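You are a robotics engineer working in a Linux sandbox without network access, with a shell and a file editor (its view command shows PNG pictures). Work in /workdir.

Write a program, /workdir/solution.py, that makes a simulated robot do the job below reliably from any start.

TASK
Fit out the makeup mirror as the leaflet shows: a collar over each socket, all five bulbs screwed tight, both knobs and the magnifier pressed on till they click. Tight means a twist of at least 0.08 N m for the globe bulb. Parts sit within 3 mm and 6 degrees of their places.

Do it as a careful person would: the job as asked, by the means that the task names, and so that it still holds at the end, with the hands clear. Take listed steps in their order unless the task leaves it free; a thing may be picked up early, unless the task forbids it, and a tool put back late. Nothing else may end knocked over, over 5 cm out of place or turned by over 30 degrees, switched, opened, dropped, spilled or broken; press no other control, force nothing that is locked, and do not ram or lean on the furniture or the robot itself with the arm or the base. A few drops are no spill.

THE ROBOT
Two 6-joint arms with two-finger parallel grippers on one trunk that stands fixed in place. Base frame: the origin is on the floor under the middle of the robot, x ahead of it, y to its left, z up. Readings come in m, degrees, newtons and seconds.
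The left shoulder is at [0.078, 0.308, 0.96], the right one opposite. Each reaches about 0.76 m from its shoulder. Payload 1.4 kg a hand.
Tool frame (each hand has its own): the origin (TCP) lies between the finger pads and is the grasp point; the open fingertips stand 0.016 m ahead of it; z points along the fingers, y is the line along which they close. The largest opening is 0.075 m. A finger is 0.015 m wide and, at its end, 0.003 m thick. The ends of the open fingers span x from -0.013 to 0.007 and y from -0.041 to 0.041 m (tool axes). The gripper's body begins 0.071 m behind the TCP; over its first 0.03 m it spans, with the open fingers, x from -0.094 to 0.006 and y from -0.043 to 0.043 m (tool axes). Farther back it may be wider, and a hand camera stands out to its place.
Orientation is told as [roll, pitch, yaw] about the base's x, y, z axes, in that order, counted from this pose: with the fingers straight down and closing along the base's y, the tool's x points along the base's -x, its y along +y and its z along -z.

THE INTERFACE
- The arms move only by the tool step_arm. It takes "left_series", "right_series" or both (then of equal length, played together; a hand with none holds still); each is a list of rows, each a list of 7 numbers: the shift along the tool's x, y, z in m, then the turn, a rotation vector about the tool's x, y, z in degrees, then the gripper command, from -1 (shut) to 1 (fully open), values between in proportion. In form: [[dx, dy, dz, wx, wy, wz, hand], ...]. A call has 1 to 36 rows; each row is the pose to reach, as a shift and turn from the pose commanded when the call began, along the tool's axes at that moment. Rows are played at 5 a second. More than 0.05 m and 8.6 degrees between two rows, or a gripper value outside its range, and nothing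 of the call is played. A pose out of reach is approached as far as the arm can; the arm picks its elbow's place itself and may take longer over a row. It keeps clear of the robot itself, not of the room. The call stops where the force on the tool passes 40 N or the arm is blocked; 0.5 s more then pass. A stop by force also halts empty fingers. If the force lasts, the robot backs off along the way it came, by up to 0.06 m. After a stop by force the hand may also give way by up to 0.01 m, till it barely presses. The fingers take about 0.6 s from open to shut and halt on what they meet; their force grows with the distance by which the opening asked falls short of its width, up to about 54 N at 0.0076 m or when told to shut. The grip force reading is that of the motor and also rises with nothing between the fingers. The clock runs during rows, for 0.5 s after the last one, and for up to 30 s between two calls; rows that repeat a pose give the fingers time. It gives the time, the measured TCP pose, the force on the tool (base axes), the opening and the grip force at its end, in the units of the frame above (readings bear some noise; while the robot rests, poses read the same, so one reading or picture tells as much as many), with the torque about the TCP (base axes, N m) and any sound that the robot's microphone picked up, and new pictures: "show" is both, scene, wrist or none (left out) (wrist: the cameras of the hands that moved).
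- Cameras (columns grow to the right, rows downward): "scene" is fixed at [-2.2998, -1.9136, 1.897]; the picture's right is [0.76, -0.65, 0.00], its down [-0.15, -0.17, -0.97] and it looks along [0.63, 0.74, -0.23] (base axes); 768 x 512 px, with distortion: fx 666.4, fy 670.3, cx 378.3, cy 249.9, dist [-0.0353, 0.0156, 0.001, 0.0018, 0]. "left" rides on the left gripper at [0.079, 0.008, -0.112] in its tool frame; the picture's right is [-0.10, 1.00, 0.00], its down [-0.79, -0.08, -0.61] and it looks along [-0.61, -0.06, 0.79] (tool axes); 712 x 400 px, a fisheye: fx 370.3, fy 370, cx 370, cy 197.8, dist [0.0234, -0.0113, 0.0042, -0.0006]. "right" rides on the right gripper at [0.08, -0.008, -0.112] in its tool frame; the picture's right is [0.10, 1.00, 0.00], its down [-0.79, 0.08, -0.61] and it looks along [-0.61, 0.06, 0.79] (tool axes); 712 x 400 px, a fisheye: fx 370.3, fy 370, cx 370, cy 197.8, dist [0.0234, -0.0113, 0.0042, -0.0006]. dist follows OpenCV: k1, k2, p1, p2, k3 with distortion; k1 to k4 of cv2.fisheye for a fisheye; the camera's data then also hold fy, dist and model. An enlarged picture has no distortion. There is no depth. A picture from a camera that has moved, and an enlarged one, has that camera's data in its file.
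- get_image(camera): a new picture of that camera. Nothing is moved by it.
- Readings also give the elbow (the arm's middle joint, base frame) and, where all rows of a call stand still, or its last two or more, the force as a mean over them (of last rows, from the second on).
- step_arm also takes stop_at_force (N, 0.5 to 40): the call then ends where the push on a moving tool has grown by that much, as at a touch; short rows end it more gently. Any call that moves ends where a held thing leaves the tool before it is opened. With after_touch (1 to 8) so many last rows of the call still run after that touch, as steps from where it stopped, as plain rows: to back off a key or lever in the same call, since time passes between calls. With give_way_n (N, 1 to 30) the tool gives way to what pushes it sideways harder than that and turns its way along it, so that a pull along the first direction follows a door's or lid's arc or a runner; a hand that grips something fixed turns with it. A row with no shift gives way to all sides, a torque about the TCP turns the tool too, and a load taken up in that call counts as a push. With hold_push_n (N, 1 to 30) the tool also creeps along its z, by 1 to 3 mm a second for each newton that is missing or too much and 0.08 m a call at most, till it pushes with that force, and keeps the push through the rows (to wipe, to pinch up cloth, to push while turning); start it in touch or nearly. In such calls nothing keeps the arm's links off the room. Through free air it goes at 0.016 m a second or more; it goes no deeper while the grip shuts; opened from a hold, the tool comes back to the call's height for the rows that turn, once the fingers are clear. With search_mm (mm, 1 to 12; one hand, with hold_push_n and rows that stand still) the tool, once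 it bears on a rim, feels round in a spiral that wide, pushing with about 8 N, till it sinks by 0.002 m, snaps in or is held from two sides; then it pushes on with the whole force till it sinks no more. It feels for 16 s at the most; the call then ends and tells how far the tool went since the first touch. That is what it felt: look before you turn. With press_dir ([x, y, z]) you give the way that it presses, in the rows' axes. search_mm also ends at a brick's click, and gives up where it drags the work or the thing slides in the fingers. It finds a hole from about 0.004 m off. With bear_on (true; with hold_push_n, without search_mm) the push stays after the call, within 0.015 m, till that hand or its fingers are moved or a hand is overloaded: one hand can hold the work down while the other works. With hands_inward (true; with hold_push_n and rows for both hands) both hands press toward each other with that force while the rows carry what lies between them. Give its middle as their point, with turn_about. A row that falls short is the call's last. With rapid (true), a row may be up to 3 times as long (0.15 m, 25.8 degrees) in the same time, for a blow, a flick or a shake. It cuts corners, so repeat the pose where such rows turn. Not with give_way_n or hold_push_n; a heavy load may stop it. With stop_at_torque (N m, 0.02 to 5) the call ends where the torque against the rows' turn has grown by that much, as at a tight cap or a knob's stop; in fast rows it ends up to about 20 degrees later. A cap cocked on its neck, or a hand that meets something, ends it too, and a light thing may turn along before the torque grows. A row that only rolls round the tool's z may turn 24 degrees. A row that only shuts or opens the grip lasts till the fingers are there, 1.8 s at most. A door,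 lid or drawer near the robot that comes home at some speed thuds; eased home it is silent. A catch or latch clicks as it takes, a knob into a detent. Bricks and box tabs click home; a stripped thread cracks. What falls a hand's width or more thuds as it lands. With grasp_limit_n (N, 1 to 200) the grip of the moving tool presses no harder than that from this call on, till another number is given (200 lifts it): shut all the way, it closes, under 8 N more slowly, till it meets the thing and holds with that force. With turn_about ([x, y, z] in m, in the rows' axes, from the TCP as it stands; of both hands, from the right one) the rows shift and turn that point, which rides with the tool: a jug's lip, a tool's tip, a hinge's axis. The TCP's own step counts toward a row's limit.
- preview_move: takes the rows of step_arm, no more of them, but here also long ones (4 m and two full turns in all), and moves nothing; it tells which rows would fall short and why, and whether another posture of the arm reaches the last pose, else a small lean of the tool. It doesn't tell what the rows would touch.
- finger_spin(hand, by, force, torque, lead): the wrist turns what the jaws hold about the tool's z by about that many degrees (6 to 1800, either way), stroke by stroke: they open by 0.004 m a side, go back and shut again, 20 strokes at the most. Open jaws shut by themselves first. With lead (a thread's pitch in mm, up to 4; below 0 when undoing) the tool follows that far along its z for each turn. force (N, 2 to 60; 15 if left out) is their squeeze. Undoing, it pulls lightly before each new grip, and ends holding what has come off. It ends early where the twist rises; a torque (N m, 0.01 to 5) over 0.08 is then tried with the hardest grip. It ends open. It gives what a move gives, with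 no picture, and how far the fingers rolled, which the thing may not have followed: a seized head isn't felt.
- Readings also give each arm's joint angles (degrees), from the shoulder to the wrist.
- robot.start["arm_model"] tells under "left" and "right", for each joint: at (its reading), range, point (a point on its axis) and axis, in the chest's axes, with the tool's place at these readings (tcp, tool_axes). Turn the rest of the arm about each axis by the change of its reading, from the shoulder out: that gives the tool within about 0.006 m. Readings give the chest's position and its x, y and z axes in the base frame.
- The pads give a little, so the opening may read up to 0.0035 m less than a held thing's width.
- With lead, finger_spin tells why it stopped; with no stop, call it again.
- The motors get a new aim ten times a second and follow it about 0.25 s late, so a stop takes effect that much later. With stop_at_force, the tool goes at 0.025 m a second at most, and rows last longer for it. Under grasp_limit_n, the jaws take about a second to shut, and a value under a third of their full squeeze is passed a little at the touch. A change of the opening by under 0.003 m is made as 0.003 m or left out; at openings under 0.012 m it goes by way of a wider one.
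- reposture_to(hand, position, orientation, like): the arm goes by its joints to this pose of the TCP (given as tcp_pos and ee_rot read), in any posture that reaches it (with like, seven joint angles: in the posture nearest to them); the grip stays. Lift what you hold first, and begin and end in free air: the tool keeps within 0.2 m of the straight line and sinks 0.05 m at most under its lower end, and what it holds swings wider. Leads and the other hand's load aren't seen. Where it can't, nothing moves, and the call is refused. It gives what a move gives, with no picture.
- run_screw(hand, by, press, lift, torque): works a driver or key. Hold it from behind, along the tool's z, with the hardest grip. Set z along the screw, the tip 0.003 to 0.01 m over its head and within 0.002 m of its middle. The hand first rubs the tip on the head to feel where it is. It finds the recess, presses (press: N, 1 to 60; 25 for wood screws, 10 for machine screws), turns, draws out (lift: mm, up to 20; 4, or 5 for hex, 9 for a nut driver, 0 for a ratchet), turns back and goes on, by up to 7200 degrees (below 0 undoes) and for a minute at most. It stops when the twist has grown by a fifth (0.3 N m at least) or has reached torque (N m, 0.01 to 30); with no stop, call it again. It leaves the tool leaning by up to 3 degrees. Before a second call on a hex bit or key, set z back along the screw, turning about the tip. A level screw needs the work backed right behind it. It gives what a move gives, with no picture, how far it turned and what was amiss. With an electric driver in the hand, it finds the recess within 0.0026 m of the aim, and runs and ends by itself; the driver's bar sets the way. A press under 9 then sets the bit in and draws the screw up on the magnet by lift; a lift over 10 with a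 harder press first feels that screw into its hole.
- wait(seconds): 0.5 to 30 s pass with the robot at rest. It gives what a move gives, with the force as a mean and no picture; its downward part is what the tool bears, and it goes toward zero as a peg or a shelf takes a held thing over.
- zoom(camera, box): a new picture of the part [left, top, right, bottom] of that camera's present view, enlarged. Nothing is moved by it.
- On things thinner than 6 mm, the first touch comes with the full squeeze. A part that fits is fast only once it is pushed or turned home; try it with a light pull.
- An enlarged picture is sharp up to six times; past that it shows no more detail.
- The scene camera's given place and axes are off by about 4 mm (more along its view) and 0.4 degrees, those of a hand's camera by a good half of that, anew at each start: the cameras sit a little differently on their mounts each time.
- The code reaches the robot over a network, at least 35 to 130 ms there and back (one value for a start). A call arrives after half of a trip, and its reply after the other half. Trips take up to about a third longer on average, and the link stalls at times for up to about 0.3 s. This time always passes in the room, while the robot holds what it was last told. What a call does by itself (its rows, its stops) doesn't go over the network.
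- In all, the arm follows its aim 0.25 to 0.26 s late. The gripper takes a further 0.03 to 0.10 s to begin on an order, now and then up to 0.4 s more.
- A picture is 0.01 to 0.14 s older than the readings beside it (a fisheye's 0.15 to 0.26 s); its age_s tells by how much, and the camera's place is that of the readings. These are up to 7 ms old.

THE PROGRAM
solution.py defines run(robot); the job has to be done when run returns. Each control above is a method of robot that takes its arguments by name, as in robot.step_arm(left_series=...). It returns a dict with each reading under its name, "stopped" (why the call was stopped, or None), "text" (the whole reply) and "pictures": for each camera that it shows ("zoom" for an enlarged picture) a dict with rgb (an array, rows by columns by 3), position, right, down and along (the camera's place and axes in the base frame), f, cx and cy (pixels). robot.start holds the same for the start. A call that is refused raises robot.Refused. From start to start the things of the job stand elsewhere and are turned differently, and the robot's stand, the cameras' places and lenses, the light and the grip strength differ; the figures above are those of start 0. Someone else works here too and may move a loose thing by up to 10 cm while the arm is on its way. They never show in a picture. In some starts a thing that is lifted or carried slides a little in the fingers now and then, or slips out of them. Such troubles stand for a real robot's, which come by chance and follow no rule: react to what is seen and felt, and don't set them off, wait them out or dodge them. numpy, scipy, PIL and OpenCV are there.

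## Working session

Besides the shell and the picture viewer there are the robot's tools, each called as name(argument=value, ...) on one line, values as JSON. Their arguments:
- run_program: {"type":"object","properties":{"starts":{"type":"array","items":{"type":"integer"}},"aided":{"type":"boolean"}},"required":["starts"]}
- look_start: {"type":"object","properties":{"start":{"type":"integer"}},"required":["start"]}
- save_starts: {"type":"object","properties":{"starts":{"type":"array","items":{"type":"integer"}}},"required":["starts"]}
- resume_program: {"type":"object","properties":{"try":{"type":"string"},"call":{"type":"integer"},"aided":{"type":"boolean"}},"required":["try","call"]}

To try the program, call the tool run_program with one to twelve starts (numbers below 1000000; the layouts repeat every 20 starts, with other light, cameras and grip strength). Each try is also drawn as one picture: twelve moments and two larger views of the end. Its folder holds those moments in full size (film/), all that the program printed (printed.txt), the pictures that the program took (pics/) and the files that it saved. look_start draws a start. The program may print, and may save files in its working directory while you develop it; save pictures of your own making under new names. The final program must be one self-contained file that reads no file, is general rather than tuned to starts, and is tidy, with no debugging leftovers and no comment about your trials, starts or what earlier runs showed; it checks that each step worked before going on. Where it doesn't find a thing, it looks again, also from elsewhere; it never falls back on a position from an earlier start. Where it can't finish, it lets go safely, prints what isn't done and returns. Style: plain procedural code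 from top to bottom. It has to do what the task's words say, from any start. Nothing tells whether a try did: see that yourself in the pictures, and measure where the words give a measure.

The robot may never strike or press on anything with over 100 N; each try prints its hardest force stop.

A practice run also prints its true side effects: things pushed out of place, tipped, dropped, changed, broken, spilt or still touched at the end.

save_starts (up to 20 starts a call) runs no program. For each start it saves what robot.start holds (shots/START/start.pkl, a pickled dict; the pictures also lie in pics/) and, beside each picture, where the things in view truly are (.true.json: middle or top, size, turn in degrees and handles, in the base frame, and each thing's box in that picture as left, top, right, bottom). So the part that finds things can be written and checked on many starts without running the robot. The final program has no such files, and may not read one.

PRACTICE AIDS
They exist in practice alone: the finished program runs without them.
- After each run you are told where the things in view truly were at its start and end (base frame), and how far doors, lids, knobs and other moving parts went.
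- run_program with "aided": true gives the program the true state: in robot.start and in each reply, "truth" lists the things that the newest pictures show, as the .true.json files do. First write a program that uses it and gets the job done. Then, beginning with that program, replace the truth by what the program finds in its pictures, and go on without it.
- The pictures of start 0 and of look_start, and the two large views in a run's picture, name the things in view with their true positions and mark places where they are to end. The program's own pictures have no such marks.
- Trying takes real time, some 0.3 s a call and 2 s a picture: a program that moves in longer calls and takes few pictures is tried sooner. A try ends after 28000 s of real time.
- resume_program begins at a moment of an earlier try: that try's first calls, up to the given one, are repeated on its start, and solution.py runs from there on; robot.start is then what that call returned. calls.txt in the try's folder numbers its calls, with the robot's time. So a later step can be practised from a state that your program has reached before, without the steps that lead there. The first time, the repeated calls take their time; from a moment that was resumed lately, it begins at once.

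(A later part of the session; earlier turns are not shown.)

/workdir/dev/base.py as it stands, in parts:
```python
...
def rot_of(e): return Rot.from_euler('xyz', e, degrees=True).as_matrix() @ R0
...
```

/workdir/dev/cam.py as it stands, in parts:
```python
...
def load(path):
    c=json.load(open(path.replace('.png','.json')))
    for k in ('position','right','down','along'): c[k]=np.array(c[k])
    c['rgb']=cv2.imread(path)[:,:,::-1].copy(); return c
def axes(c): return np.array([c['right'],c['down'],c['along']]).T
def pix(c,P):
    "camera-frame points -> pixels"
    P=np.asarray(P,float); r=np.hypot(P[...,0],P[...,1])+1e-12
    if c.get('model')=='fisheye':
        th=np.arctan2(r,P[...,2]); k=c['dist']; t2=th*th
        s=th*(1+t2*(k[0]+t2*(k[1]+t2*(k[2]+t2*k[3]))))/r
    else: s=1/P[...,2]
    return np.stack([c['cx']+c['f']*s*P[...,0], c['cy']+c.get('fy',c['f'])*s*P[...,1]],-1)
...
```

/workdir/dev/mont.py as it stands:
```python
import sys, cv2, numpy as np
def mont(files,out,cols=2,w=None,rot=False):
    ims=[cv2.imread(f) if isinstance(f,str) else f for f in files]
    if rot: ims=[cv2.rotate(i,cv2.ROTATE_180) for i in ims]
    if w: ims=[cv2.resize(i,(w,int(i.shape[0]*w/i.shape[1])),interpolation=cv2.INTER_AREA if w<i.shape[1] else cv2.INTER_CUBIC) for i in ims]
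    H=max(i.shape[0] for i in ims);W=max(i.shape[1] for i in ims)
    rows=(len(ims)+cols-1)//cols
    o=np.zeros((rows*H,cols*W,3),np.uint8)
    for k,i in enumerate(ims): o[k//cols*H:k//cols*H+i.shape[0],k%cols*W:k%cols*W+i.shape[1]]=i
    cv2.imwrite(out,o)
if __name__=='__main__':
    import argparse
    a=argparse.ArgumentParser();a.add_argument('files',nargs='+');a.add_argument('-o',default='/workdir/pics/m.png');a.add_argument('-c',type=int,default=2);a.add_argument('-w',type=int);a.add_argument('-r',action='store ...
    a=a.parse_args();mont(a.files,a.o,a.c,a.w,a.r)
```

run_program(starts=[0,3,4], aided=true)

```text
start 0: the program ran to its end; ended at 70 s after 78 calls; force stops 0; side effects: none; picture: runs/008_start0/film.png
truly, at the start (base frame, m): makeup mirror frame middle [0.64, -0.01, 0.769], turned -90.0 degrees; bulb collar middle [0.475, 0.17, 0.755], turned -90.0 degrees; bulb collar middle [0.475, 0.24, 0.755], turned -90.0 degrees; bulb collar middle [0.545, 0.24, 0.755], turned -90.0 degrees; bulb collar middle [0.475, 0.31, 0.755], turned -90.0 degrees; bulb collar middle [0.545, 0.17, 0.755], turned -90.0 degrees; globe bulb middle [0.478, -0.196, 0.784], turned -90.0 degrees; globe bulb middle [0.478, -0.26, 0.784], turned -90.0 degrees; globe bulb middle [0.478, -0.324, 0.784], turned -90.0 degrees; globe bulb middle [0.542, -0.228, 0.784], turned -90.0 degrees; globe bulb middle [0.542, -0.292, 0.784], turned -90.0 degrees; dimmer knob middle [0.475, -0.395, 0.757], turned -90.0 degrees; dimmer knob middle [0.535, -0.395, 0.757], turned -90.0 degrees; round magnifier middle [0.55, 0.32, 0.757], turned -90.0 degrees; bulb holder middle [0.51, -0.26, 0.758], turned -90.0 degrees
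truly, at the end (base frame, m): makeup mirror frame middle [0.64, -0.01, 0.769], turned -90.0 degrees; bulb collar middle [0.475, 0.17, 0.755], turned -90.0 degrees; bulb collar middle [0.475, 0.24, 0.755], turned -90.0 degrees; bulb collar middle [0.545, 0.24, 0.755], turned -90.0 degrees; bulb collar middle [0.475, 0.31, 0.755], turned -90.0 degrees; bulb collar middle [0.545, 0.17, 0.755], turned -90.0 degrees; globe bulb middle [0.478, -0.196, 0.784], turned -90.0 degrees; globe bulb middle [0.478, -0.26, 0.784], turned -90.0 degrees; globe bulb middle [0.478, -0.324, 0.784], turned -90.0 degrees; globe bulb middle [0.542, -0.228, 0.784], turned -90.0 degrees; globe bulb middle [0.542, -0.292, 0.784], turned -90.0 degrees; dimmer knob middle [0.475, -0.395, 0.757], turned -90.0 degrees; dimmer knob middle [0.535, -0.395, 0.757], turned -90.0 degrees; round magnifier middle [0.55, 0.32, 0.757], turned -90.0 degrees; bulb holder middle [0.51, -0.26, 0.758], turned -90.0 degrees
] F [-1.4, -1.9, -1.5] w 0.075 q [27.4, 2.7, 0.0, 108.7, 49.0, 89.6, -0.2] stopped None
 right t 38.2 pos [0.4482, -0.0998, 0.9026] err [-1.8  0.2  2.6] rot [0.0, -20.1, 27.3] F [-2.0, -1.1, -0.5] w 0.075 q [27.2, 29.0, 0.0, 85.6, 45.3, 89.9, 0.0] stopped None
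 right t 39.8 pos [0.4996, -0.0524, 0.8618] err [-0.4 -2.4  1.8] rot [0.1, -20.6, 29.4] F [-4.4, -2.4, 0.6] w 0.075 q [29.4, 46.7, 0.0, 66.0, 46.8, 89.9, -0.1] stopped None
 right t 41.2 pos [0.545, -0.0911, 0.8533] err [-5.  -1.1  3.3] rot [0.0, -24.8, 23.3] F [-3.3, -1.6, 0.6] w 0.075 q [23.3, 48.9, 0.0, 64.9, 41.4, 90.0, 0.0] stopped None
 right t 42.8 pos [0.5979, -0.0753, 0.8439] err [-2.1  4.7  3.9] rot [0.0, -30.3, 22.5] F [3.2, 1.0, -0.3] w 0.075 q [22.7, 59.9, 0.0, 48.2, 41.7, 90.1, 0.2] stopped None
 right t 44.9 pos [0.4518, -0.0016, 0.8471] err [ 1.8 -1.6 -2.9] rot [-0.2, -19.5, 18.0] F [2.1, 1.0, -1.3] w 0.075 q [37.9, 46.0, 0.0, 70.2, 45.5, 96.7, 18.8] stopped None
 right t 47.5 pos [0.4795, -0.0506, 0.8626] err [-0.5 -0.6  2.6] rot [-0.4, -20.0, 70.8] F [-3.1, -0.5, -0.9] w 0.075 q [29.6, 45.1, 0.0, 68.1, 51.3, 77.3, -39.4] stopped None
 right t 50.5 pos [0.4496, -0.0503, 0.8623] err [-0.4 -0.3  2.3] rot [0.4, -9.9, -7.0] F [-3.5, -2.6, -0.4] w 0.075 q [31.4, 47.0, 0.0, 64.4, 60.6, 95.8, 37.9] stopped None
 right t 52.9 pos [0.4538, -0.1975, 0.8761] err [ 3.8  2.5 -3.9] rot [-0.2, -9.6, 44.3] F [2.7, 1.5, 0.1] w 0.075 q [15.7, 33.1, 0.0, 84.5, 53.8, 85.6, -28.3] stopped None
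 right t 54.5 pos [0.3987, -0.0982, 0.8739] err [-1.3  1.8  3.9] rot [0.4, -5.7, 30.9] F [-1.9, -1.3, -1.0] w 0.075 q [30.6, 34.4, 0.0, 83.2, 56.7, 89.6, -0.3] stopped None
 right t 56.3 pos [0.4008, -0.048, 0.9469] err [ 0.8  2.  -3.1] rot [0.1, -29.4, 36.3] F [1.9, 0.5, 0.6] w 0.075 q [36.4, 16.4, 0.0, 95.4, 38.8, 89.9, 0.1] stopped None
 right t 59.5 pos [0.4625, -0.2602, 0.8672] err [ 2.5 -0.2  7.2] rot [-0.1, -25.5, 5.6] F [0.1, 0.3, 0.9] w 0.075 q [5.7, 20.2, 0.0, 108.1, 26.1, 90.1, 0.1] stopped None
 right t 63.3 pos [0.4616, -0.3902, 0.8577] err [ 1.6 -0.2  7.7] rot [0.0, -25.5, -12.8] F [0.4, -0.7, 2.1] w 0.075 q [-12.7, 22.5, 0.0, 107.3, 24.7, 90.1, 0.2] stopped None
 right t 66.7 pos [0.4654, -0.4004, 0.8063] err [ 5.4 -0.4  6.3] rot [0.0, -25.3, -14.0] F [-0.2, -0.5, 1.2] w 0.075 q [-13.9, 29.5, 0.0, 110.0, 15.2, 90.1, 0.1] stopped None
left hand would fall short: row 2 (row 2: joint 4 at its end (1 is at the shoulder); short by 0.467 m and 0.0 degrees; no clear posture reaches the last pose from here)

start 3: the program ran to its end; ended at 75 s after 78 calls; force stops 0; side effects: none; picture: runs/008_start3/film.png
truly, at the start (base frame, m): makeup mirror frame middle [0.64, -0.01, 0.769], turned -90.0 degrees; bulb collar middle [0.475, 0.17, 0.755], turned -90.0 degrees; bulb collar middle [0.475, 0.24, 0.755], turned -90.0 degrees; bulb collar middle [0.545, 0.24, 0.755], turned -90.0 degrees; bulb collar middle [0.475, 0.31, 0.755], turned -90.0 degrees; bulb collar middle [0.545, 0.17, 0.755], turned -90.0 degrees; globe bulb middle [0.478, -0.196, 0.784], turned -90.0 degrees; globe bulb middle [0.478, -0.26, 0.784], turned -90.0 degrees; globe bulb middle [0.478, -0.324, 0.784], turned -90.0 degrees; globe bulb middle [0.542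, -0.228, 0.784], turned -90.0 degrees; globe bulb middle [0.542, -0.292, 0.784], turned -90.0 degrees; dimmer knob middle [0.475, -0.395, 0.757], turned -90.0 degrees; dimmer knob middle [0.535, -0.395, 0.757], turned -90.0 degrees; round magnifier middle [0.55, 0.32, 0.757], turned -90.0 degrees; bulb holder middle [0.51, -0.26, 0.758], turned -90.0 degrees
truly, at the end (base frame, m): makeup mirror frame middle [0.64, -0.01, 0.769], turned -90.0 degrees; bulb collar middle [0.475, 0.17, 0.755], turned -90.0 degrees; bulb collar middle [0.475, 0.24, 0.755], turned -90.0 degrees; bulb collar middle [0.545, 0.24, 0.755], turned -90.0 degrees; bulb collar middle [0.475, 0.31, 0.755], turned -90.0 degrees; bulb collar middle [0.545, 0.17, 0.755], turned -90.0 degrees; globe bulb middle [0.478, -0.196, 0.784], turned -90.0 degrees; globe bulb middle [0.478, -0.26, 0.784], turned -90.0 degrees; globe bulb middle [0.478, -0.324, 0.784], turned -90.0 degrees; globe bulb middle [0.542, -0.228, 0.784], turned -90.0 degrees; globe bulb middle [0.542, -0.292, 0.784], turned -90.0 degrees; dimmer knob middle [0.475, -0.395, 0.757], turned -90.0 degrees; dimmer knob middle [0.535, -0.395, 0.757], turned -90.0 degrees; round magnifier middle [0.55, 0.32, 0.757], turned -90.0 degrees; bulb holder middle [0.51, -0.26, 0.758], turned -90.0 degrees
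8, 27.5] F [-2.4, -2.0, -0.3] w 0.075 q [27.2, 2.7, 0.0, 108.5, 49.0, 89.5, -0.2] stopped None
 right t 40.8 pos [0.4456, -0.0994, 0.9012] err [-4.4  0.6  1.2] rot [0.4, -19.7, 27.2] F [-2.1, -0.4, -0.6] w 0.075 q [27.4, 28.9, 0.0, 86.1, 45.3, 89.7, 0.2] stopped None
 right t 42.5 pos [0.4992, -0.0509, 0.8642] err [-0.8 -0.9  4.2] rot [0.2, -20.4, 29.4] F [-5.5, -2.2, -0.9] w 0.075 q [29.5, 46.9, 0.0, 65.0, 47.7, 89.9, 0.1] stopped None
 right t 44.1 pos [0.5482, -0.0909, 0.8544] err [-1.8 -0.9  4.4] rot [0.0, -24.7, 23.1] F [-3.4, -2.0, 0.0] w 0.075 q [23.2, 49.8, 0.0, 63.0, 42.6, 90.0, 0.1] stopped None
 right t 45.8 pos [0.5977, -0.0783, 0.8457] err [-2.3  1.7  5.7] rot [0.0, -30.0, 22.3] F [-3.1, -1.1, 0.0] w 0.075 q [22.4, 59.7, 0.0, 48.0, 42.3, 90.0, 0.1] stopped None
 right t 48.1 pos [0.4501, 0.0015, 0.8425] err [ 0.1  1.5 -7.5] rot [0.2, -19.8, 17.7] F [3.0, 1.8, -0.6] w 0.075 q [38.3, 46.0, 0.0, 71.3, 44.0, 96.6, 19.4] stopped None
 right t 50.8 pos [0.4785, -0.0496, 0.8578] err [-1.5  0.4 -2.2] rot [-0.3, -19.7, 70.5] F [-2.7, -1.3, -0.2] w 0.075 q [29.9, 45.3, 0.0, 68.7, 50.5, 77.6, -38.9] stopped None
 right t 53.9 pos [0.4509, -0.0503, 0.8635] err [ 0.9 -0.3  3.5] rot [0.4, -10.2, -7.3] F [-2.8, -1.8, 0.2] w 0.075 q [31.4, 46.9, 0.0, 64.2, 60.7, 96.1, 38.2] stopped None
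 right t 56.5 pos [0.4521, -0.2, 0.8759] err [ 2.1  0.  -4.1] rot [-0.2, -9.5, 44.1] F [2.3, 1.0, -0.3] w 0.075 q [15.5, 32.8, 0.0, 85.1, 53.7, 85.7, -28.3] stopped None
 right t 58.2 pos [0.3992, -0.0991, 0.8725] err [-0.8  0.9  2.5] rot [0.2, -5.3, 30.6] F [-4.8, -2.8, -0.8] w 0.075 q [30.5, 34.9, 0.0, 82.8, 57.0, 89.7, -0.1] stopped None
 right t 60.2 pos [0.3995, -0.0492, 0.9475] err [-0.5  0.8 -2.5] rot [0.1, -29.5, 36.2] F [1.8, 0.0, 0.0] w 0.075 q [36.4, 15.9, 0.0, 95.9, 38.6, 90.0, 0.2] stopped None
 right t 63.6 pos [0.4615, -0.261, 0.8662] err [ 1.5 -1.   6.2] rot [-0.3, -25.4, 5.4] F [0.3, 0.9, 2.7] w 0.075 q [5.7, 20.1, 0.0, 108.4, 26.0, 90.5, 0.3] stopped None
 right t 67.7 pos [0.4607, -0.3897, 0.8543] err [0.7 0.3 4.3] rot [-0.2, -25.6, -12.7] F [-0.6, -0.7, 1.1] w 0.075 q [-12.5, 22.6, 0.0, 107.9, 23.9, 90.2, 0.2] stopped None
 right t 71.5 pos [0.4617, -0.3996, 0.805] err [1.7 0.4 5. ] rot [-0.2, -25.5, -13.9] F [0.3, -0.3, 0.9] w 0.075 q [-13.8, 28.9, 0.0, 111.4, 14.2, 90.3, 0.1] stopped None
left hand would fall short: row 2 (row 2: joint 4 at its end (1 is at the shoulder); short by 0.468 m and 0.0 degrees; no clear posture reaches the last pose from here)

start 4: the program ran to its end; ended at 69 s after 78 calls; force stops 0; side effects: none; picture: runs/008_start4/film.png
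truly, at the start (base frame, m): makeup mirror frame middle [0.647, -0.037, 0.769], turned -92.0 degrees; bulb collar middle [0.487, 0.147, 0.755], turned -92.0 degrees; bulb collar middle [0.489, 0.217, 0.755], turned -92.0 degrees; bulb collar middle [0.559, 0.215, 0.755], turned -92.0 degrees; bulb collar middle [0.491, 0.287, 0.755], turned -92.0 degrees; bulb collar middle [0.557, 0.145, 0.755], turned -92.0 degrees; globe bulb middle [0.48, -0.219, 0.784], turned -92.0 degrees; globe bulb middle [0.478, -0.283, 0.784], turned -92.0 degrees; globe bulb middle [0.476, -0.347, 0.784], turned -92.0 degrees; globe bulb middle [0.543, -0.252, 0.784], turned -92.0 degrees; globe bulb middle [0.541, -0.316, 0.784], turned -92.0 degrees; dimmer knob middle [0.471, -0.417, 0.757], turned -92.0 degrees; dimmer knob middle [0.531, -0.419, 0.757], turned -92.0 degrees; round magnifier middle [0.566, 0.295, 0.757], turned -92.0 degrees; bulb holder middle [0.51, -0.284, 0.758], turned -92.0 degrees
truly, at the end (base frame, m): makeup mirror frame middle [0.647, -0.037, 0.769], turned -92.0 degrees; bulb collar middle [0.487, 0.147, 0.755], turned -92.0 degrees; bulb collar middle [0.489, 0.217, 0.755], turned -92.0 degrees; bulb collar middle [0.559, 0.215, 0.755], turned -92.0 degrees; bulb collar middle [0.491, 0.287, 0.755], turned -92.0 degrees; bulb collar middle [0.557, 0.145, 0.755], turned -92.0 degrees; globe bulb middle [0.48, -0.219, 0.784], turned -92.0 degrees; globe bulb middle [0.478, -0.283, 0.784], turned -92.0 degrees; globe bulb middle [0.475, -0.346, 0.784], turned -95.0 degrees; globe bulb middle [0.543, -0.252, 0.784], turned -92.0 degrees; globe bulb middle [0.541, -0.316, 0.784], turned -92.0 degrees; dimmer knob middle [0.471, -0.417, 0.757], turned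 -92.0 degrees; dimmer knob middle [0.531, -0.419, 0.757], turned -92.0 degrees; round magnifier middle [0.566, 0.295, 0.757], turned -92.0 degrees; bulb holder middle [0.51, -0.284, 0.758], turned -92.0 degrees
-0.8, -0.9] w 0.0751 q [27.0, 3.1, 0.0, 108.0, 49.2, 89.6, -0.3] stopped None
 right t 38.0 pos [0.4479, -0.1004, 0.904] err [-2.1 -0.4  4. ] rot [0.3, -19.9, 27.1] F [-3.0, -1.0, -0.5] w 0.0751 q [27.1, 29.0, 0.0, 85.2, 45.9, 89.7, 0.0] stopped None
 right t 39.6 pos [0.5005, -0.0503, 0.8635] err [ 0.5 -0.3  3.5] rot [0.2, -20.5, 29.3] F [-3.7, -2.1, -0.6] w 0.0751 q [29.5, 47.2, 0.0, 64.5, 47.8, 89.9, 0.2] stopped None
 right t 41.0 pos [0.5484, -0.0905, 0.8548] err [-1.6 -0.5  4.8] rot [0.1, -25.2, 23.1] F [-2.0, 0.5, 0.1] w 0.0751 q [23.2, 49.2, 0.0, 64.0, 41.5, 89.9, 0.1] stopped None
 right t 42.5 pos [0.5956, -0.0799, 0.8447] err [-4.4  0.1  4.7] rot [0.2, -29.4, 22.2] F [-4.6, -1.1, 0.0] w 0.0751 q [22.3, 59.6, 0.0, 48.1, 42.8, 89.9, 0.1] stopped None
 right t 44.6 pos [0.4469, -0.0015, 0.8446] err [-3.1 -1.5 -5.4] rot [-0.1, -19.0, 17.9] F [-1.1, -1.6, -1.6] w 0.0751 q [38.2, 45.6, 0.0, 71.5, 45.0, 96.5, 19.2] stopped None
 right t 47.1 pos [0.4792, -0.0496, 0.8617] err [-0.8  0.4  1.7] rot [-0.2, -19.9, 70.8] F [-2.3, -0.7, -0.5] w 0.0751 q [29.7, 45.3, 0.0, 67.9, 51.4, 77.2, -39.3] stopped None
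 right t 50.2 pos [0.4504, -0.0503, 0.8633] err [ 0.4 -0.3  3.3] rot [0.8, -10.2, -7.1] F [-3.0, -3.1, -0.2] w 0.0751 q [31.3, 46.6, 0.0, 64.8, 60.2, 95.7, 37.9] stopped None
 right t 52.6 pos [0.4517, -0.1991, 0.8766] err [ 1.7  0.9 -3.4] rot [-0.3, -9.7, 44.4] F [3.6, 0.8, -0.2] w 0.0751 q [15.6, 32.5, 0.0, 85.5, 53.4, 85.6, -28.4] stopped None
 right t 54.2 pos [0.4008, -0.0995, 0.8703] err [0.8 0.5 0.3] rot [0.5, -5.4, 30.6] F [-1.5, -0.6, -0.1] w 0.0751 q [30.3, 35.2, 0.0, 82.8, 56.6, 89.5, -0.3] stopped None
 right t 56.1 pos [0.3996, -0.0502, 0.9462] err [-0.4 -0.2 -3.8] rot [0.4, -29.3, 36.2] F [2.3, 1.9, -0.6] w 0.0751 q [36.2, 16.0, 0.0, 96.0, 38.7, 89.6, 0.0] stopped None
 right t 59.3 pos [0.4597, -0.2605, 0.8669] err [-0.3 -0.5  6.9] rot [-0.4, -25.5, 5.8] F [0.1, -0.1, 1.4] w 0.0751 q [5.8, 19.7, 0.0, 108.8, 26.0, 90.4, 0.0] stopped None
 right t 63.1 pos [0.4608, -0.39, 0.8548] err [0.8 0.  4.8] rot [-0.2, -25.4, -12.6] F [-0.1, 1.0, 0.8] w 0.0751 q [-12.6, 22.7, 0.0, 107.6, 24.3, 90.2, 0.0] stopped None
 right t 66.5 pos [0.467, -0.402, 0.8115] err [ 7.  -2.  11.5] rot [-0.4, -26.6, -13.8] F [0.2, 0.0, 2.2] w 0.0751 q [-13.9, 28.5, 0.0, 110.8, 14.1, 90.4, 0.0] stopped None
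left hand would fall short: row 2 (row 2: joint 4 at its end (1 is at the shoulder); short by 0.468 m and 0.0 degrees; no clear posture reaches the last pose from here)
```

```bash
cd /workdir; ls runs; ls runs/*start3; cat runs/*start3/printed.txt | cut -c1-220
```

```text
002_start1
003_start0
004_start0
005_start1
006_start1
007_start1
008_start0
008_start3
008_start4
calls.txt
film
film.png
log.pkl
pics
printed.txt
solution.py
 left t 2.6 pos [0.3467, 0.1515, 0.9498] err [-3.3  1.5 -0.2] rot [-0.1, -19.6, -27.6] F [-1.2, 0.7, -0.4] w 0.075 q [27.3, 3.0, 0.0, 108.2, 49.2, 89.8, -0.3] stopped None
 left t 4.5 pos [0.4441, 0.0998, 0.9014] err [-5.9 -0.2  1.4] rot [-0.1, -19.6, -27.3] F [-3.8, 1.0, 0.4] w 0.075 q [27.5, 28.6, 0.0, 86.4, 45.4, 89.9, 0.1] stopped None
 left t 6.3 pos [0.5009, 0.0505, 0.8637] err [0.9 0.5 3.7] rot [-0.1, -20.6, -29.2] F [-3.1, 1.9, -0.9] w 0.075 q [29.5, 47.1, 0.0, 64.7, 47.5, 90.0, 0.2] stopped None
 left t 7.9 pos [0.5481, 0.0905, 0.854] err [-1.9  0.5  4. ] rot [-0.2, -25.0, -23.0] F [-1.3, 1.2, -1.0] w 0.075 q [23.2, 49.4, 0.0, 63.8, 41.8, 89.9, 0.2] stopped None
 left t 9.6 pos [0.5979, 0.078, 0.8449] err [-2.1 -2.   4.9] rot [-0.2, -30.3, -22.4] F [-4.3, 1.6, -0.9] w 0.075 q [22.4, 59.4, 0.0, 48.9, 41.4, 89.8, 0.0] stopped None
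 left t 11.9 pos [0.4511, -0.0006, 0.8448] err [ 1.1 -0.6 -5.2] rot [-0.3, -19.8, -17.7] F [-0.7, 0.0, -1.3] w 0.075 q [38.1, 45.9, 0.0, 71.1, 44.3, 96.5, 19.3] stopped None
 left t 14.6 pos [0.4783, 0.0487, 0.8623] err [-1.7 -1.3  2.3] rot [0.3, -20.0, -71.0] F [-6.2, 3.6, -0.2] w 0.075 q [29.9, 45.1, 0.0, 68.2, 51.2, 77.2, -39.3] stopped None
 left t 17.7 pos [0.4503, 0.0505, 0.8636] err [0.3 0.5 3.6] rot [-0.5, -10.2, 7.4] F [-3.3, 2.0, -0.5] w 0.075 q [31.4, 46.7, 0.0, 64.5, 60.4, 96.0, 38.3] stopped None
 left t 20.4 pos [0.4504, 0.1983, 0.876] err [ 0.4 -1.7 -4. ] rot [0.0, -9.5, -44.2] F [5.1, -1.4, 0.0] w 0.075 q [15.7, 32.6, 0.0, 85.4, 53.6, 85.4, -28.2] stopped None
 left t 22.1 pos [0.3987, 0.1001, 0.8723] err [-1.3  0.1  2.3] rot [-0.4, -5.5, -30.8] F [-2.4, 2.0, -0.4] w 0.075 q [30.4, 34.5, 0.0, 83.4, 56.6, 89.6, -0.4] stopped None
 left t 24.1 pos [0.3999, 0.0499, 0.9478] err [-0.1 -0.1 -2.2] rot [-0.3, -29.3, -36.2] F [1.8, -0.9, 0.6] w 0.075 q [36.2, 16.0, 0.0, 95.8, 38.9, 89.7, 0.0] stopped None
 left t 28.1 pos [0.5221, 0.2995, 0.8264] err [ 2.1 -0.5  6.4] rot [0.1, -25.7, -0.3] F [-0.4, -0.4, 2.0] w 0.075 q [0.1, 35.2, 0.0, 95.4, 23.7, 90.0, -0.2] stopped None
 left t 32.4 pos [0.4619, 0.1998, 0.8054] err [ 1.9 -0.2  5.4] rot [-0.1, -25.5, -14.2] F [1.7, 0.1, 0.9] w 0.075 q [13.9, 28.9, 0.0, 111.3, 14.3, 89.8, -0.2] stopped None
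 right t 38.8 pos [0.3461, -0.1512, 0.9499] err [-3.9 -1.2 -0.1] rot [0.4, -19.8, 27.5] F [-2.4, -2.0, -0.3] w 0.075 q [27.2, 2.7, 0.0, 108.5, 49.0, 89.5, -0.2] stopped None
 right t 40.8 pos [0.4456, -0.0994, 0.9012] err [-4.4  0.6  1.2] rot [0.4, -19.7, 27.2] F [-2.1, -0.4, -0.6] w 0.075 q [27.4, 28.9, 0.0, 86.1, 45.3, 89.7, 0.2] stopped None
 right t 42.5 pos [0.4992, -0.0509, 0.8642] err [-0.8 -0.9  4.2] rot [0.2, -20.4, 29.4] F [-5.5, -2.2, -0.9] w 0.075 q [29.5, 46.9, 0.0, 65.0, 47.7, 89.9, 0.1] stopped None
 right t 44.1 pos [0.5482, -0.0909, 0.8544] err [-1.8 -0.9  4.4] rot [0.0, -24.7, 23.1] F [-3.4, -2.0, 0.0] w 0.075 q [23.2, 49.8, 0.0, 63.0, 42.6, 90.0, 0.1] stopped None
 right t 45.8 pos [0.5977, -0.0783, 0.8457] err [-2.3  1.7  5.7] rot [0.0, -30.0, 22.3] F [-3.1, -1.1, 0.0] w 0.075 q [22.4, 59.7, 0.0, 48.0, 42.3, 90.0, 0.1] stopped None
 right t 48.1 pos [0.4501, 0.0015, 0.8425] err [ 0.1  1.5 -7.5] rot [0.2, -19.8, 17.7] F [3.0, 1.8, -0.6] w 0.075 q [38.3, 46.0, 0.0, 71.3, 44.0, 96.6, 19.4] stopped None
 right t 50.8 pos [0.4785, -0.0496, 0.8578] err [-1.5  0.4 -2.2] rot [-0.3, -19.7, 70.5] F [-2.7, -1.3, -0.2] w 0.075 q [29.9, 45.3, 0.0, 68.7, 50.5, 77.6, -38.9] stopped None
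 right t 53.9 pos [0.4509, -0.0503, 0.8635] err [ 0.9 -0.3  3.5] rot [0.4, -10.2, -7.3] F [-2.8, -1.8, 0.2] w 0.075 q [31.4, 46.9, 0.0, 64.2, 60.7, 96.1, 38.2] stopped None
 right t 56.5 pos [0.4521, -0.2, 0.8759] err [ 2.1  0.  -4.1] rot [-0.2, -9.5, 44.1] F [2.3, 1.0, -0.3] w 0.075 q [15.5, 32.8, 0.0, 85.1, 53.7, 85.7, -28.3] stopped None
 right t 58.2 pos [0.3992, -0.0991, 0.8725] err [-0.8  0.9  2.5] rot [0.2, -5.3, 30.6] F [-4.8, -2.8, -0.8] w 0.075 q [30.5, 34.9, 0.0, 82.8, 57.0, 89.7, -0.1] stopped None
 right t 60.2 pos [0.3995, -0.0492, 0.9475] err [-0.5  0.8 -2.5] rot [0.1, -29.5, 36.2] F [1.8, 0.0, 0.0] w 0.075 q [36.4, 15.9, 0.0, 95.9, 38.6, 90.0, 0.2] stopped None
 right t 63.6 pos [0.4615, -0.261, 0.8662] err [ 1.5 -1.   6.2] rot [-0.3, -25.4, 5.4] F [0.3, 0.9, 2.7] w 0.075 q [5.7, 20.1, 0.0, 108.4, 26.0, 90.5, 0.3] stopped None
 right t 67.7 pos [0.4607, -0.3897, 0.8543] err [0.7 0.3 4.3] rot [-0.2, -25.6, -12.7] F [-0.6, -0.7, 1.1] w 0.075 q [-12.5, 22.6, 0.0, 107.9, 23.9, 90.2, 0.2] stopped None
 right t 71.5 pos [0.4617, -0.3996, 0.805] err [1.7 0.4 5. ] rot [-0.2, -25.5, -13.9] F [0.3, -0.3, 0.9] w 0.075 q [-13.8, 28.9, 0.0, 111.4, 14.2, 90.3, 0.1] stopped None
left hand would fall short: row 2 (row 2: joint 4 at its end (1 is at the shoulder); short by 0.468 m and 0.0 degrees; no clear posture reaches the last pose from here)
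```

```bash
cd /workdir; python3 - <<'EOF'
import pickle,sys,cv2
sys.path.insert(0,'dev')
from mont import mont
L=pickle.load(open('runs/008_start3/log.pkl','rb'))
Z=[(i,l['pic']['rgb'][:,:,::-1].copy()) for i,l in enumerate(L) if 'model' not in l['pic']]
print([i for i,_ in Z],len(L))
mont([z for i,z in Z if i in (4,6,15,17,33,37)],'pics/m1.png',3,w=600,rot=True)
EOF
```

```text
[4, 6, 8, 15, 17, 22, 24, 26, 33, 35, 37] 38
```

View /workdir/pics/m1.png

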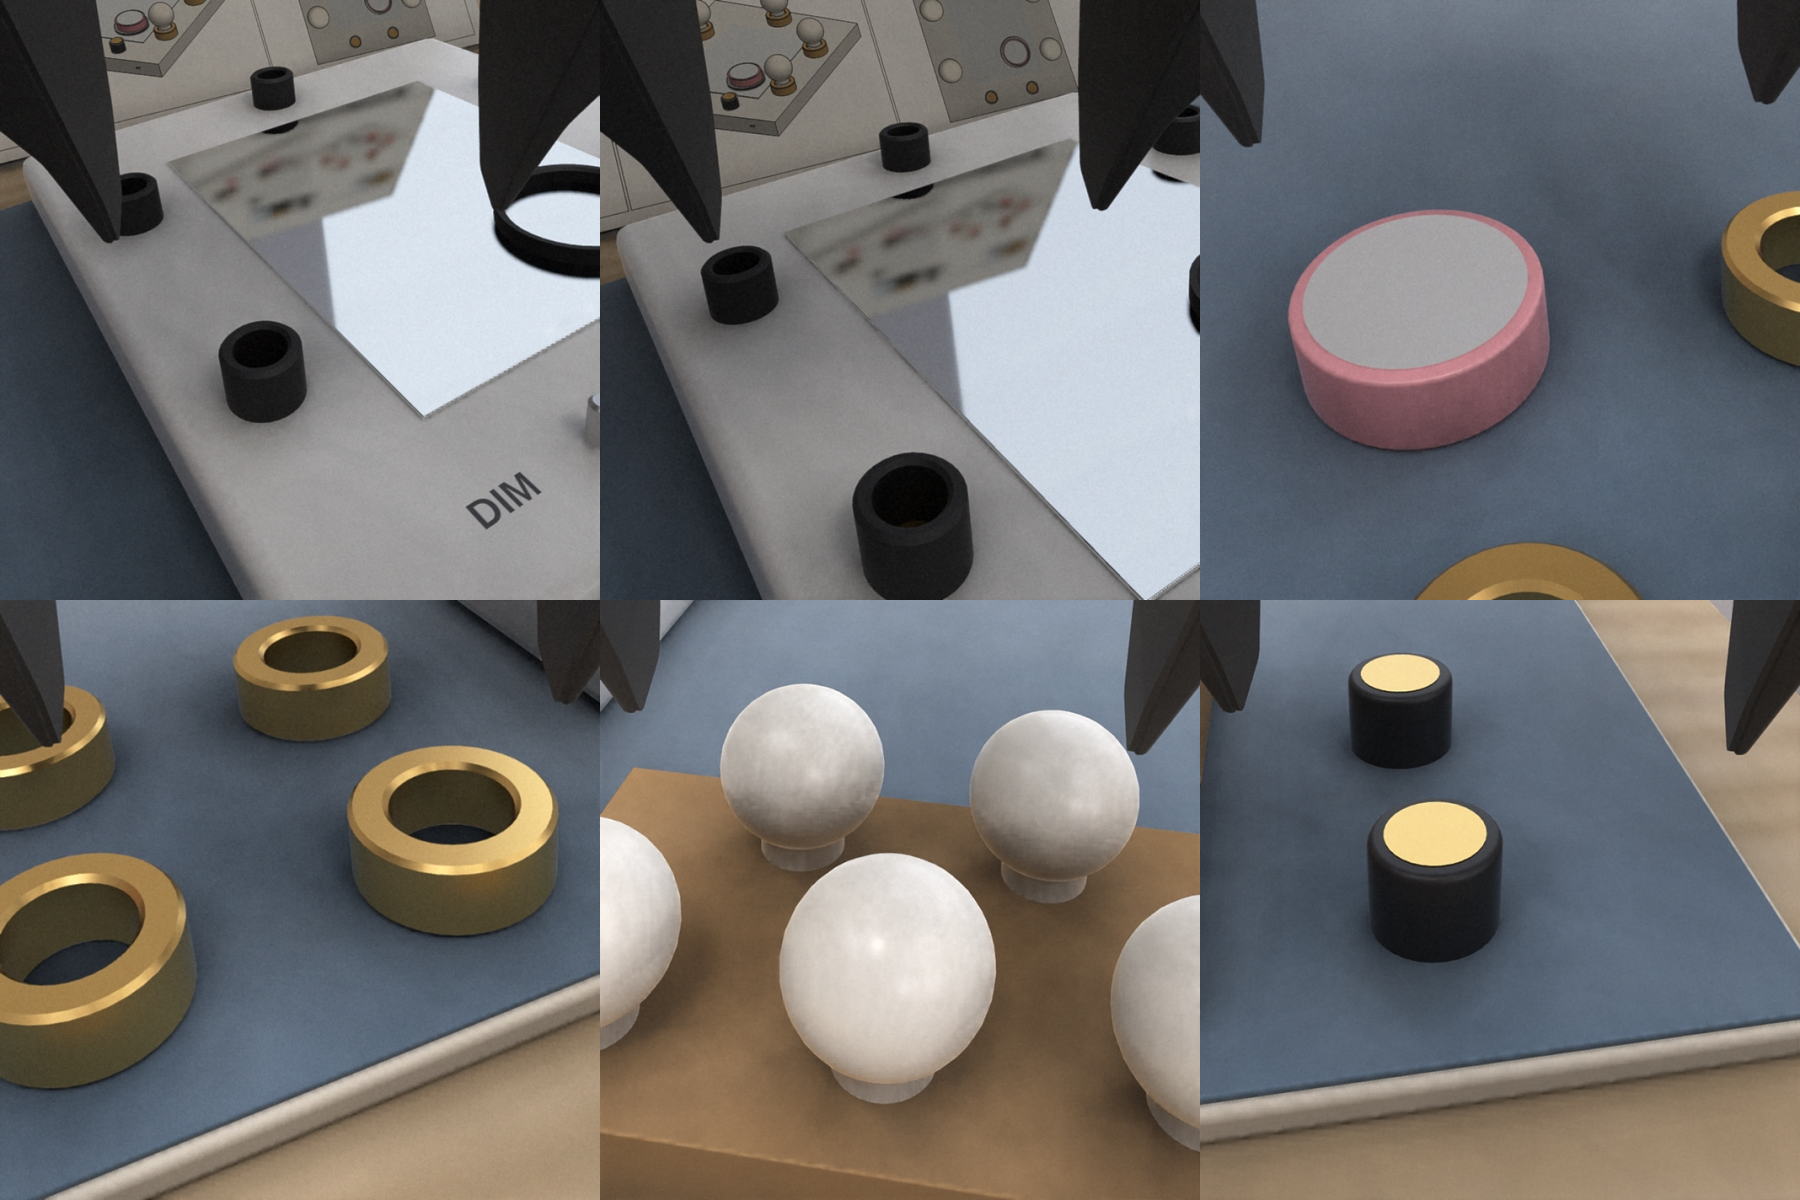

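```bash
cd /workdir; cat > dev/geo.py <<'EOF'
import numpy as np, cv2, pickle, itertools
from scipy.spatial.transform import Rotation as Rot
from scipy.optimize import least_squares
from scipy.ndimage import map_coordinates
from cam import pix, rayc, axes
np.set_printoptions(precision=4, suppress=True, linewidth=200)
G = dict(xn=-0.05, xm=0.055, xf=0.118, ys=0.098, rs=0.011, ch=0.001, T=0.027, b=0.004, bb=0.004, rx=-0.05, ry=-0.03, rr=0.029, rh=0.007, ri=0.0255, bias=0.0, biasz=0.0)
def sockets(G): return np.array([[G['xn'], G['ys']], [G['xm'], G['ys']], [G['xf'], 0], [G['xm'], -G['ys']], [G['xn'], -G['ys']]])
def contour(G, C, parts=('s', 'e', 'r')):
    "silhouette points, outward 3D normals and kinds for camera centre C (frame coordinates)"
    P = []; N = []; K = []
    for i, s in enumerate(sockets(G)):
        if 's' not in parts: break
        d = C[:2] - s; D = np.linalg.norm(d); a0 = np.arctan2(d[1], d[0]); ta = np.arccos(min(1, G['rs'] / D))
        el = np.arctan2(C[2] - 0.042, D)
        def ring(a, r, z): return np.c_[s[0] + r * np.cos(a), s[1] + r * np.sin(a), np.full(len(a), z)]
        a = a0 + np.linspace(-1.3, 1.3, 14); P.append(ring(a, G['rs'], G['T'])); N.append(np.c_[-np.sin(a), np.cos(a), 0 * a]); K += [i] * 14
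        a = a0 + np.pi + np.linspace(-0.9, 0.9, 10); P.append(ring(a, G['rs'] - G['ch'], 0.042)); N.append(np.c_[-np.sin(a), np.cos(a), 0 * a]); K += [i] * 10
        for sg in (1, -1):
            z = np.linspace(G['T'] + 0.002, 0.039, 6); P.append(ring(np.full(6, a0 + sg * ta), G['rs'], 0) + np.c_[0 * z, 0 * z, z]); N.append(np.tile([0, 0, -sg * 1.0], (6, 1))); K += [i] * 6
    if 'e' in parts:
        for n, h, l in (([1, 0], .145, .125), ([-1, 0], .145, .125), ([0, 1], .125, .145), ([0, -1], .125, .145)):
            n = np.array(n + [0.]); t = np.cross([0, 0, 1], n); near = C @ n > h
            b = G['bb'] if near else G['b']
            ax = n * (h - b) + [0, 0, b if near else G['T'] - b]
            v = C - ax; v -= t * (v @ t); m = np.cross(t, v); m /= np.linalg.norm(m); m *= np.sign(m @ n)
            u = np.linspace(-l + .015, l - .015, 40)
            P.append(ax + b * m + u[:, None] * t); N.append(np.tile(t, (40, 1))); K += [11 if near else 10] * 40
    if 'r' in parts:
        s = np.array([G['rx'], G['ry']]); d = C[:2] - s; a0 = np.arctan2(d[1], d[0])
        a = a0 + np.pi + np.linspace(-1.2, 1.2, 20); P.append(np.c_[s[0] + G['rr'] * np.cos(a), s[1] + G['rr'] * np.sin(a), np.full(20, G['T'] + G['rh'])]); N.append(np.c_[-np.sin(a), np.cos(a), 0 * a]); K += [20] * 20
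        a = a0 + np.linspace(-0.9, 0.9, 16); P.append(np.c_[s[0] + G['ri'] * np.cos(a), s[1] + G['ri'] * np.sin(a), np.full(16, G['T'] + G['rh'])]); N.append(-np.c_[-np.sin(a), np.cos(a), 0 * a]); K += [21] * 16
    return np.vstack(P), np.vstack(N), np.array(K)
def cam_pose(x): return x[:3], Rot.from_rotvec(x[3:6]).as_matrix()
def project(c, x, P):
    C, R = cam_pose(x); return pix(c, (P - C) @ R)
def normals(c, x, P, T):
    uv = project(c, x, P); t = project(c, x, P + 1e-4 * T) - uv; t /= np.linalg.norm(t, axis=1, keepdims=True)
    return uv, np.c_[-t[:, 1], t[:, 0]]
def prep(c):
    g = c['rgb'].astype(np.float32).mean(2); c['g'] = cv2.GaussianBlur(g, (0, 0), 0.7)
    c['red'] = cv2.GaussianBlur(c['rgb'][:, :, 0].astype(np.float32), (0, 0), 0.7)
def grip_mask(c):
    m = (c['g'] < 95).astype(np.uint8); m = cv2.morphologyEx(m, cv2.MORPH_OPEN, np.ones((3, 3), np.uint8))
    return m
def search(c, uv, n, K, rng, mask=None):
    s = np.arange(-rng - 2, rng + 2.01, 0.5)
    pts = uv[:, None] + s[None, :, None] * n[:, None]
    H, W = c['g'].shape
    ok = ((pts > 1) & (pts < [W - 2, H - 2])).all((1, 2))
    if mask is not None: ok &= ~(map_coordinates(mask, [pts[..., 1], pts[..., 0]], order=0, mode='nearest') > 0).any(1)
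    v = np.where(((K == 10) | (K == 11))[:, None], -map_coordinates(c['red'], [pts[..., 1], pts[..., 0]], order=1, mode='nearest'), map_coordinates(c['g'], [pts[..., 1], pts[..., 0]], order=1, mode='nearest'))
    d = v[:, 4:] - v[:, :-4]; ss = s[2:-2]
    k = np.clip(d.argmax(1), 1, d.shape[1] - 2); i = np.arange(len(k))
    a, b, e = d[i, k - 1], d[i, k], d[i, k + 1]
    off = ss[k] + 0.25 * np.clip((a - e) / np.minimum(a - 2 * b + e, -1e-6), -1, 1)
    ok &= (b > 14) & (b >= a) & (b >= e)
    return off, ok
def tool_mask(c, hand):
    m = np.zeros(c['rgb'].shape[:2], np.uint8)
    R = c['Rt']; 
    for sg in (1, -1):
        Q = np.array([[x, sg * y, z] for x, y, z in [(-.016, .034, .019), (.009, .034, .019), (-.016, .044, .019), (.009, .044, .019), (.009, .034, -.075), (-.094, .034, -.071), (-.094, .044, -.071), (.009, .062, -.075), (-.05, .062, -.071), (-.03,.034,0), (.012,.05,-.02)]])
        E = np.array([a + (b - a) * t for a, b in itertools.combinations(Q, 2) for t in np.linspace(0, 1, 5)])
        Pc = (E @ R.T + c['pt'] - c['position']) @ axes(c); Pc = Pc[Pc[:, 2] > 0.01]
        cv2.fillConvexPoly(m, cv2.convexHull(np.clip(pix(c, Pc), -5000, 5000).astype(np.int32)), 1)
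    return m
def blobs(c, mask):
    m = ((c['g'] < 0.33 * np.percentile(c['g'], 85))).astype(np.uint8)
    n, lab, st, cen = cv2.connectedComponentsWithStats(m)
    out = []
    for i in range(1, n):
        x, y, w, h, a = st[i]
        if a < 60 or a > 6000 or a < 0.6 * w * h or not 0.6 < w / h < 1.6: continue
        out.append((cen[i], a))
    return out
def init_pose(c, x0, mask):
    B = blobs(c, mask); Sx = np.c_[sockets(G), np.full(5, 0.035)]
    pred = project(c, x0, Sx); best = None
    for b, _ in B:
        for j in range(5):
            sh = b - pred[j]
            if np.linalg.norm(sh) > 70: continue
            D = np.linalg.norm(pred[:, None] + sh - np.array([b for b, _ in B])[None], axis=2)
            sc = np.maximum(0, 30 - D.min(1)).sum() - 0.1 * np.linalg.norm(sh)
            if best is None or sc > best[0]: best = (sc, [(j, D[j].argmin()) for j in range(5) if D[j].min() < 30])
    if best is None or len(best[1]) < 2: return None
    J = [j for j, _ in best[1]]; U = np.array([B[k][0] for _, k in best[1]])
    f = lambda x: np.r_[(project(c, x, Sx[J]) - U).ravel(), (x - x0)[:3] / 0.01, (x - x0)[3:] / 0.05]
    return least_squares(f, x0).x
def measure(c, x, rng, mask, parts=('s', 'e', 'r')):
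    P, T, K = contour(G, x[:3], parts); uv, n = normals(c, x, P, T)
    off, ok = search(c, uv, n, K, rng, mask)
    return uv + off[:, None] * n, n, ok, K
def resid(c, x, G, m, parts=('s', 'e', 'r')):
    U, n, ok, K = m; P, _, _ = contour(G, x[:3], parts)
    z = 'model' not in c
    return ((((project(c, x, P) - U) * n).sum(1) + np.where((K == 10) | (K == 11), -1, 1) * G['biasz' if z else 'bias']) * np.where(K == 11, 0.3, 1))[ok]
def refine(c, x, mask, rngs=(8, 5, 3, 2), parts=('s', 'e', 'r')):
    x0 = x.copy()
    for rng in rngs:
        m = measure(c, x, rng, mask, parts)
        x = least_squares(lambda x: np.r_[resid(c, x, G, m, parts), (x - x0)[:3] / 0.02, (x - x0)[3:] / 0.1], x, loss='soft_l1', f_scale=rng / 6, x_scale=[1e-3] * 3 + [5e-3] * 3).x
    return x, m
def load_run(path):
    from base import rot_of
    out = []
    for l in pickle.load(open(path + '/log.pkl', 'rb')):
        c = l['pic']; h = l['hand']; r = l['r']; prep(c)
        c['Rt'] = rot_of(r[h + '_ee_rot']); c['pt'] = np.array(r[h + '_tcp_pos']); c['q'] = np.array(r[h + '_joint angles'])[[0, 1, 3, 4, 5, 6]]; c['hand'] = h; c['run'] = path; c['F'] = np.array(r[h + '_contact_force']); c['cmd'] = l['cmd']
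        c['mask'] = tool_mask(c, h)
        f = [t for t in r['truth'] if 'frame' in t['name']]
        if not f: continue
        c['Rf'] = Rot.from_euler('z', f[0]['yaw'] + 90, degrees=True).as_matrix(); c['pf'] = np.array(f[0]['centre'][:2] + [0.748])
        c['x0'] = np.r_[c['Rf'].T @ (c['position'] - c['pf']), Rot.from_matrix(c['Rf'].T @ axes(c)).as_rotvec()]
        out.append(c)
    return out
def draw(c, x, m):
    im = c['rgb'][:, :, ::-1].copy(); im[c['mask'] > 0] = im[c['mask'] > 0] // 2 + np.array([60, 0, 60], np.uint8)
    P, T, K = contour(G, x[:3])
    for p, ok in zip(project(c, x, P), m[2]): cv2.circle(im, (int(p[0] * 16), int(p[1] * 16)), 12, (0, 255, 0) if ok else (0, 0, 255), -1, cv2.LINE_AA, 4)
    return im
EOF
cat > dev/t3.py <<'EOF'
from geo import *
from mont import mont
cs=load_run('/workdir/runs/008_start3'); ims=[]
for c in cs[:14]:
    if 'model' not in c: continue
    x=init_pose(c,c['x0'],c['mask'])
    if x is None: print('none'); continue
    x,m=refine(c,x,c['mask']); print((x-c['x0'])[:3]*1000,np.degrees((Rot.from_rotvec(x[3:])*Rot.from_rotvec(c['x0'][3:]).inv()).as_rotvec()),m[2].sum(),np.median(abs(resid(c,x,G,m))))
    ims.append(draw(c,x,m))
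mont(ims[:4],'/workdir/pics/m1.png',2,rot=True)
EOF
cd dev; python3 t3.py
```

```text
[ 9.1741  7.0544 13.2046] [ 1.4113 -2.1934 -3.1003] 181 0.41938831357270967
[6.2069 3.5387 8.722 ] [ 1.7461 -2.4175 -3.6168] 169 0.474669691311993
[9.3083 4.2043 2.5399] [ 1.0871 -2.5919 -3.1988] 179 0.5352818307907767
[10.5982  1.9571 -0.6254] [ 1.2529 -2.3954 -2.8662] 162 0.4170501144240265
[ 9.2201  0.103  -1.4853] [ 1.3917 -2.462  -2.626 ] 166 0.572525703648885
[-0.5277 -2.6122  1.545 ] [ 1.175  -2.8563 -2.1755] 190 0.41144803605256564
[17.3566 -2.6311  0.3237] [ 0.0994 -3.1224 -3.3056] 137 0.3988232812924682
[ 4.0987 -3.199   3.8368] [ 1.1876 -1.6925 -2.2955] 155 0.3933888441676028
[14.6385  8.1709 14.5514] [ 2.1125 -1.6895 -4.144 ] 131 0.3937189165348323
none
[11.7577  5.0243  7.2651] [ 0.7972 -2.5828 -2.6021] 235 0.405664240686932
```

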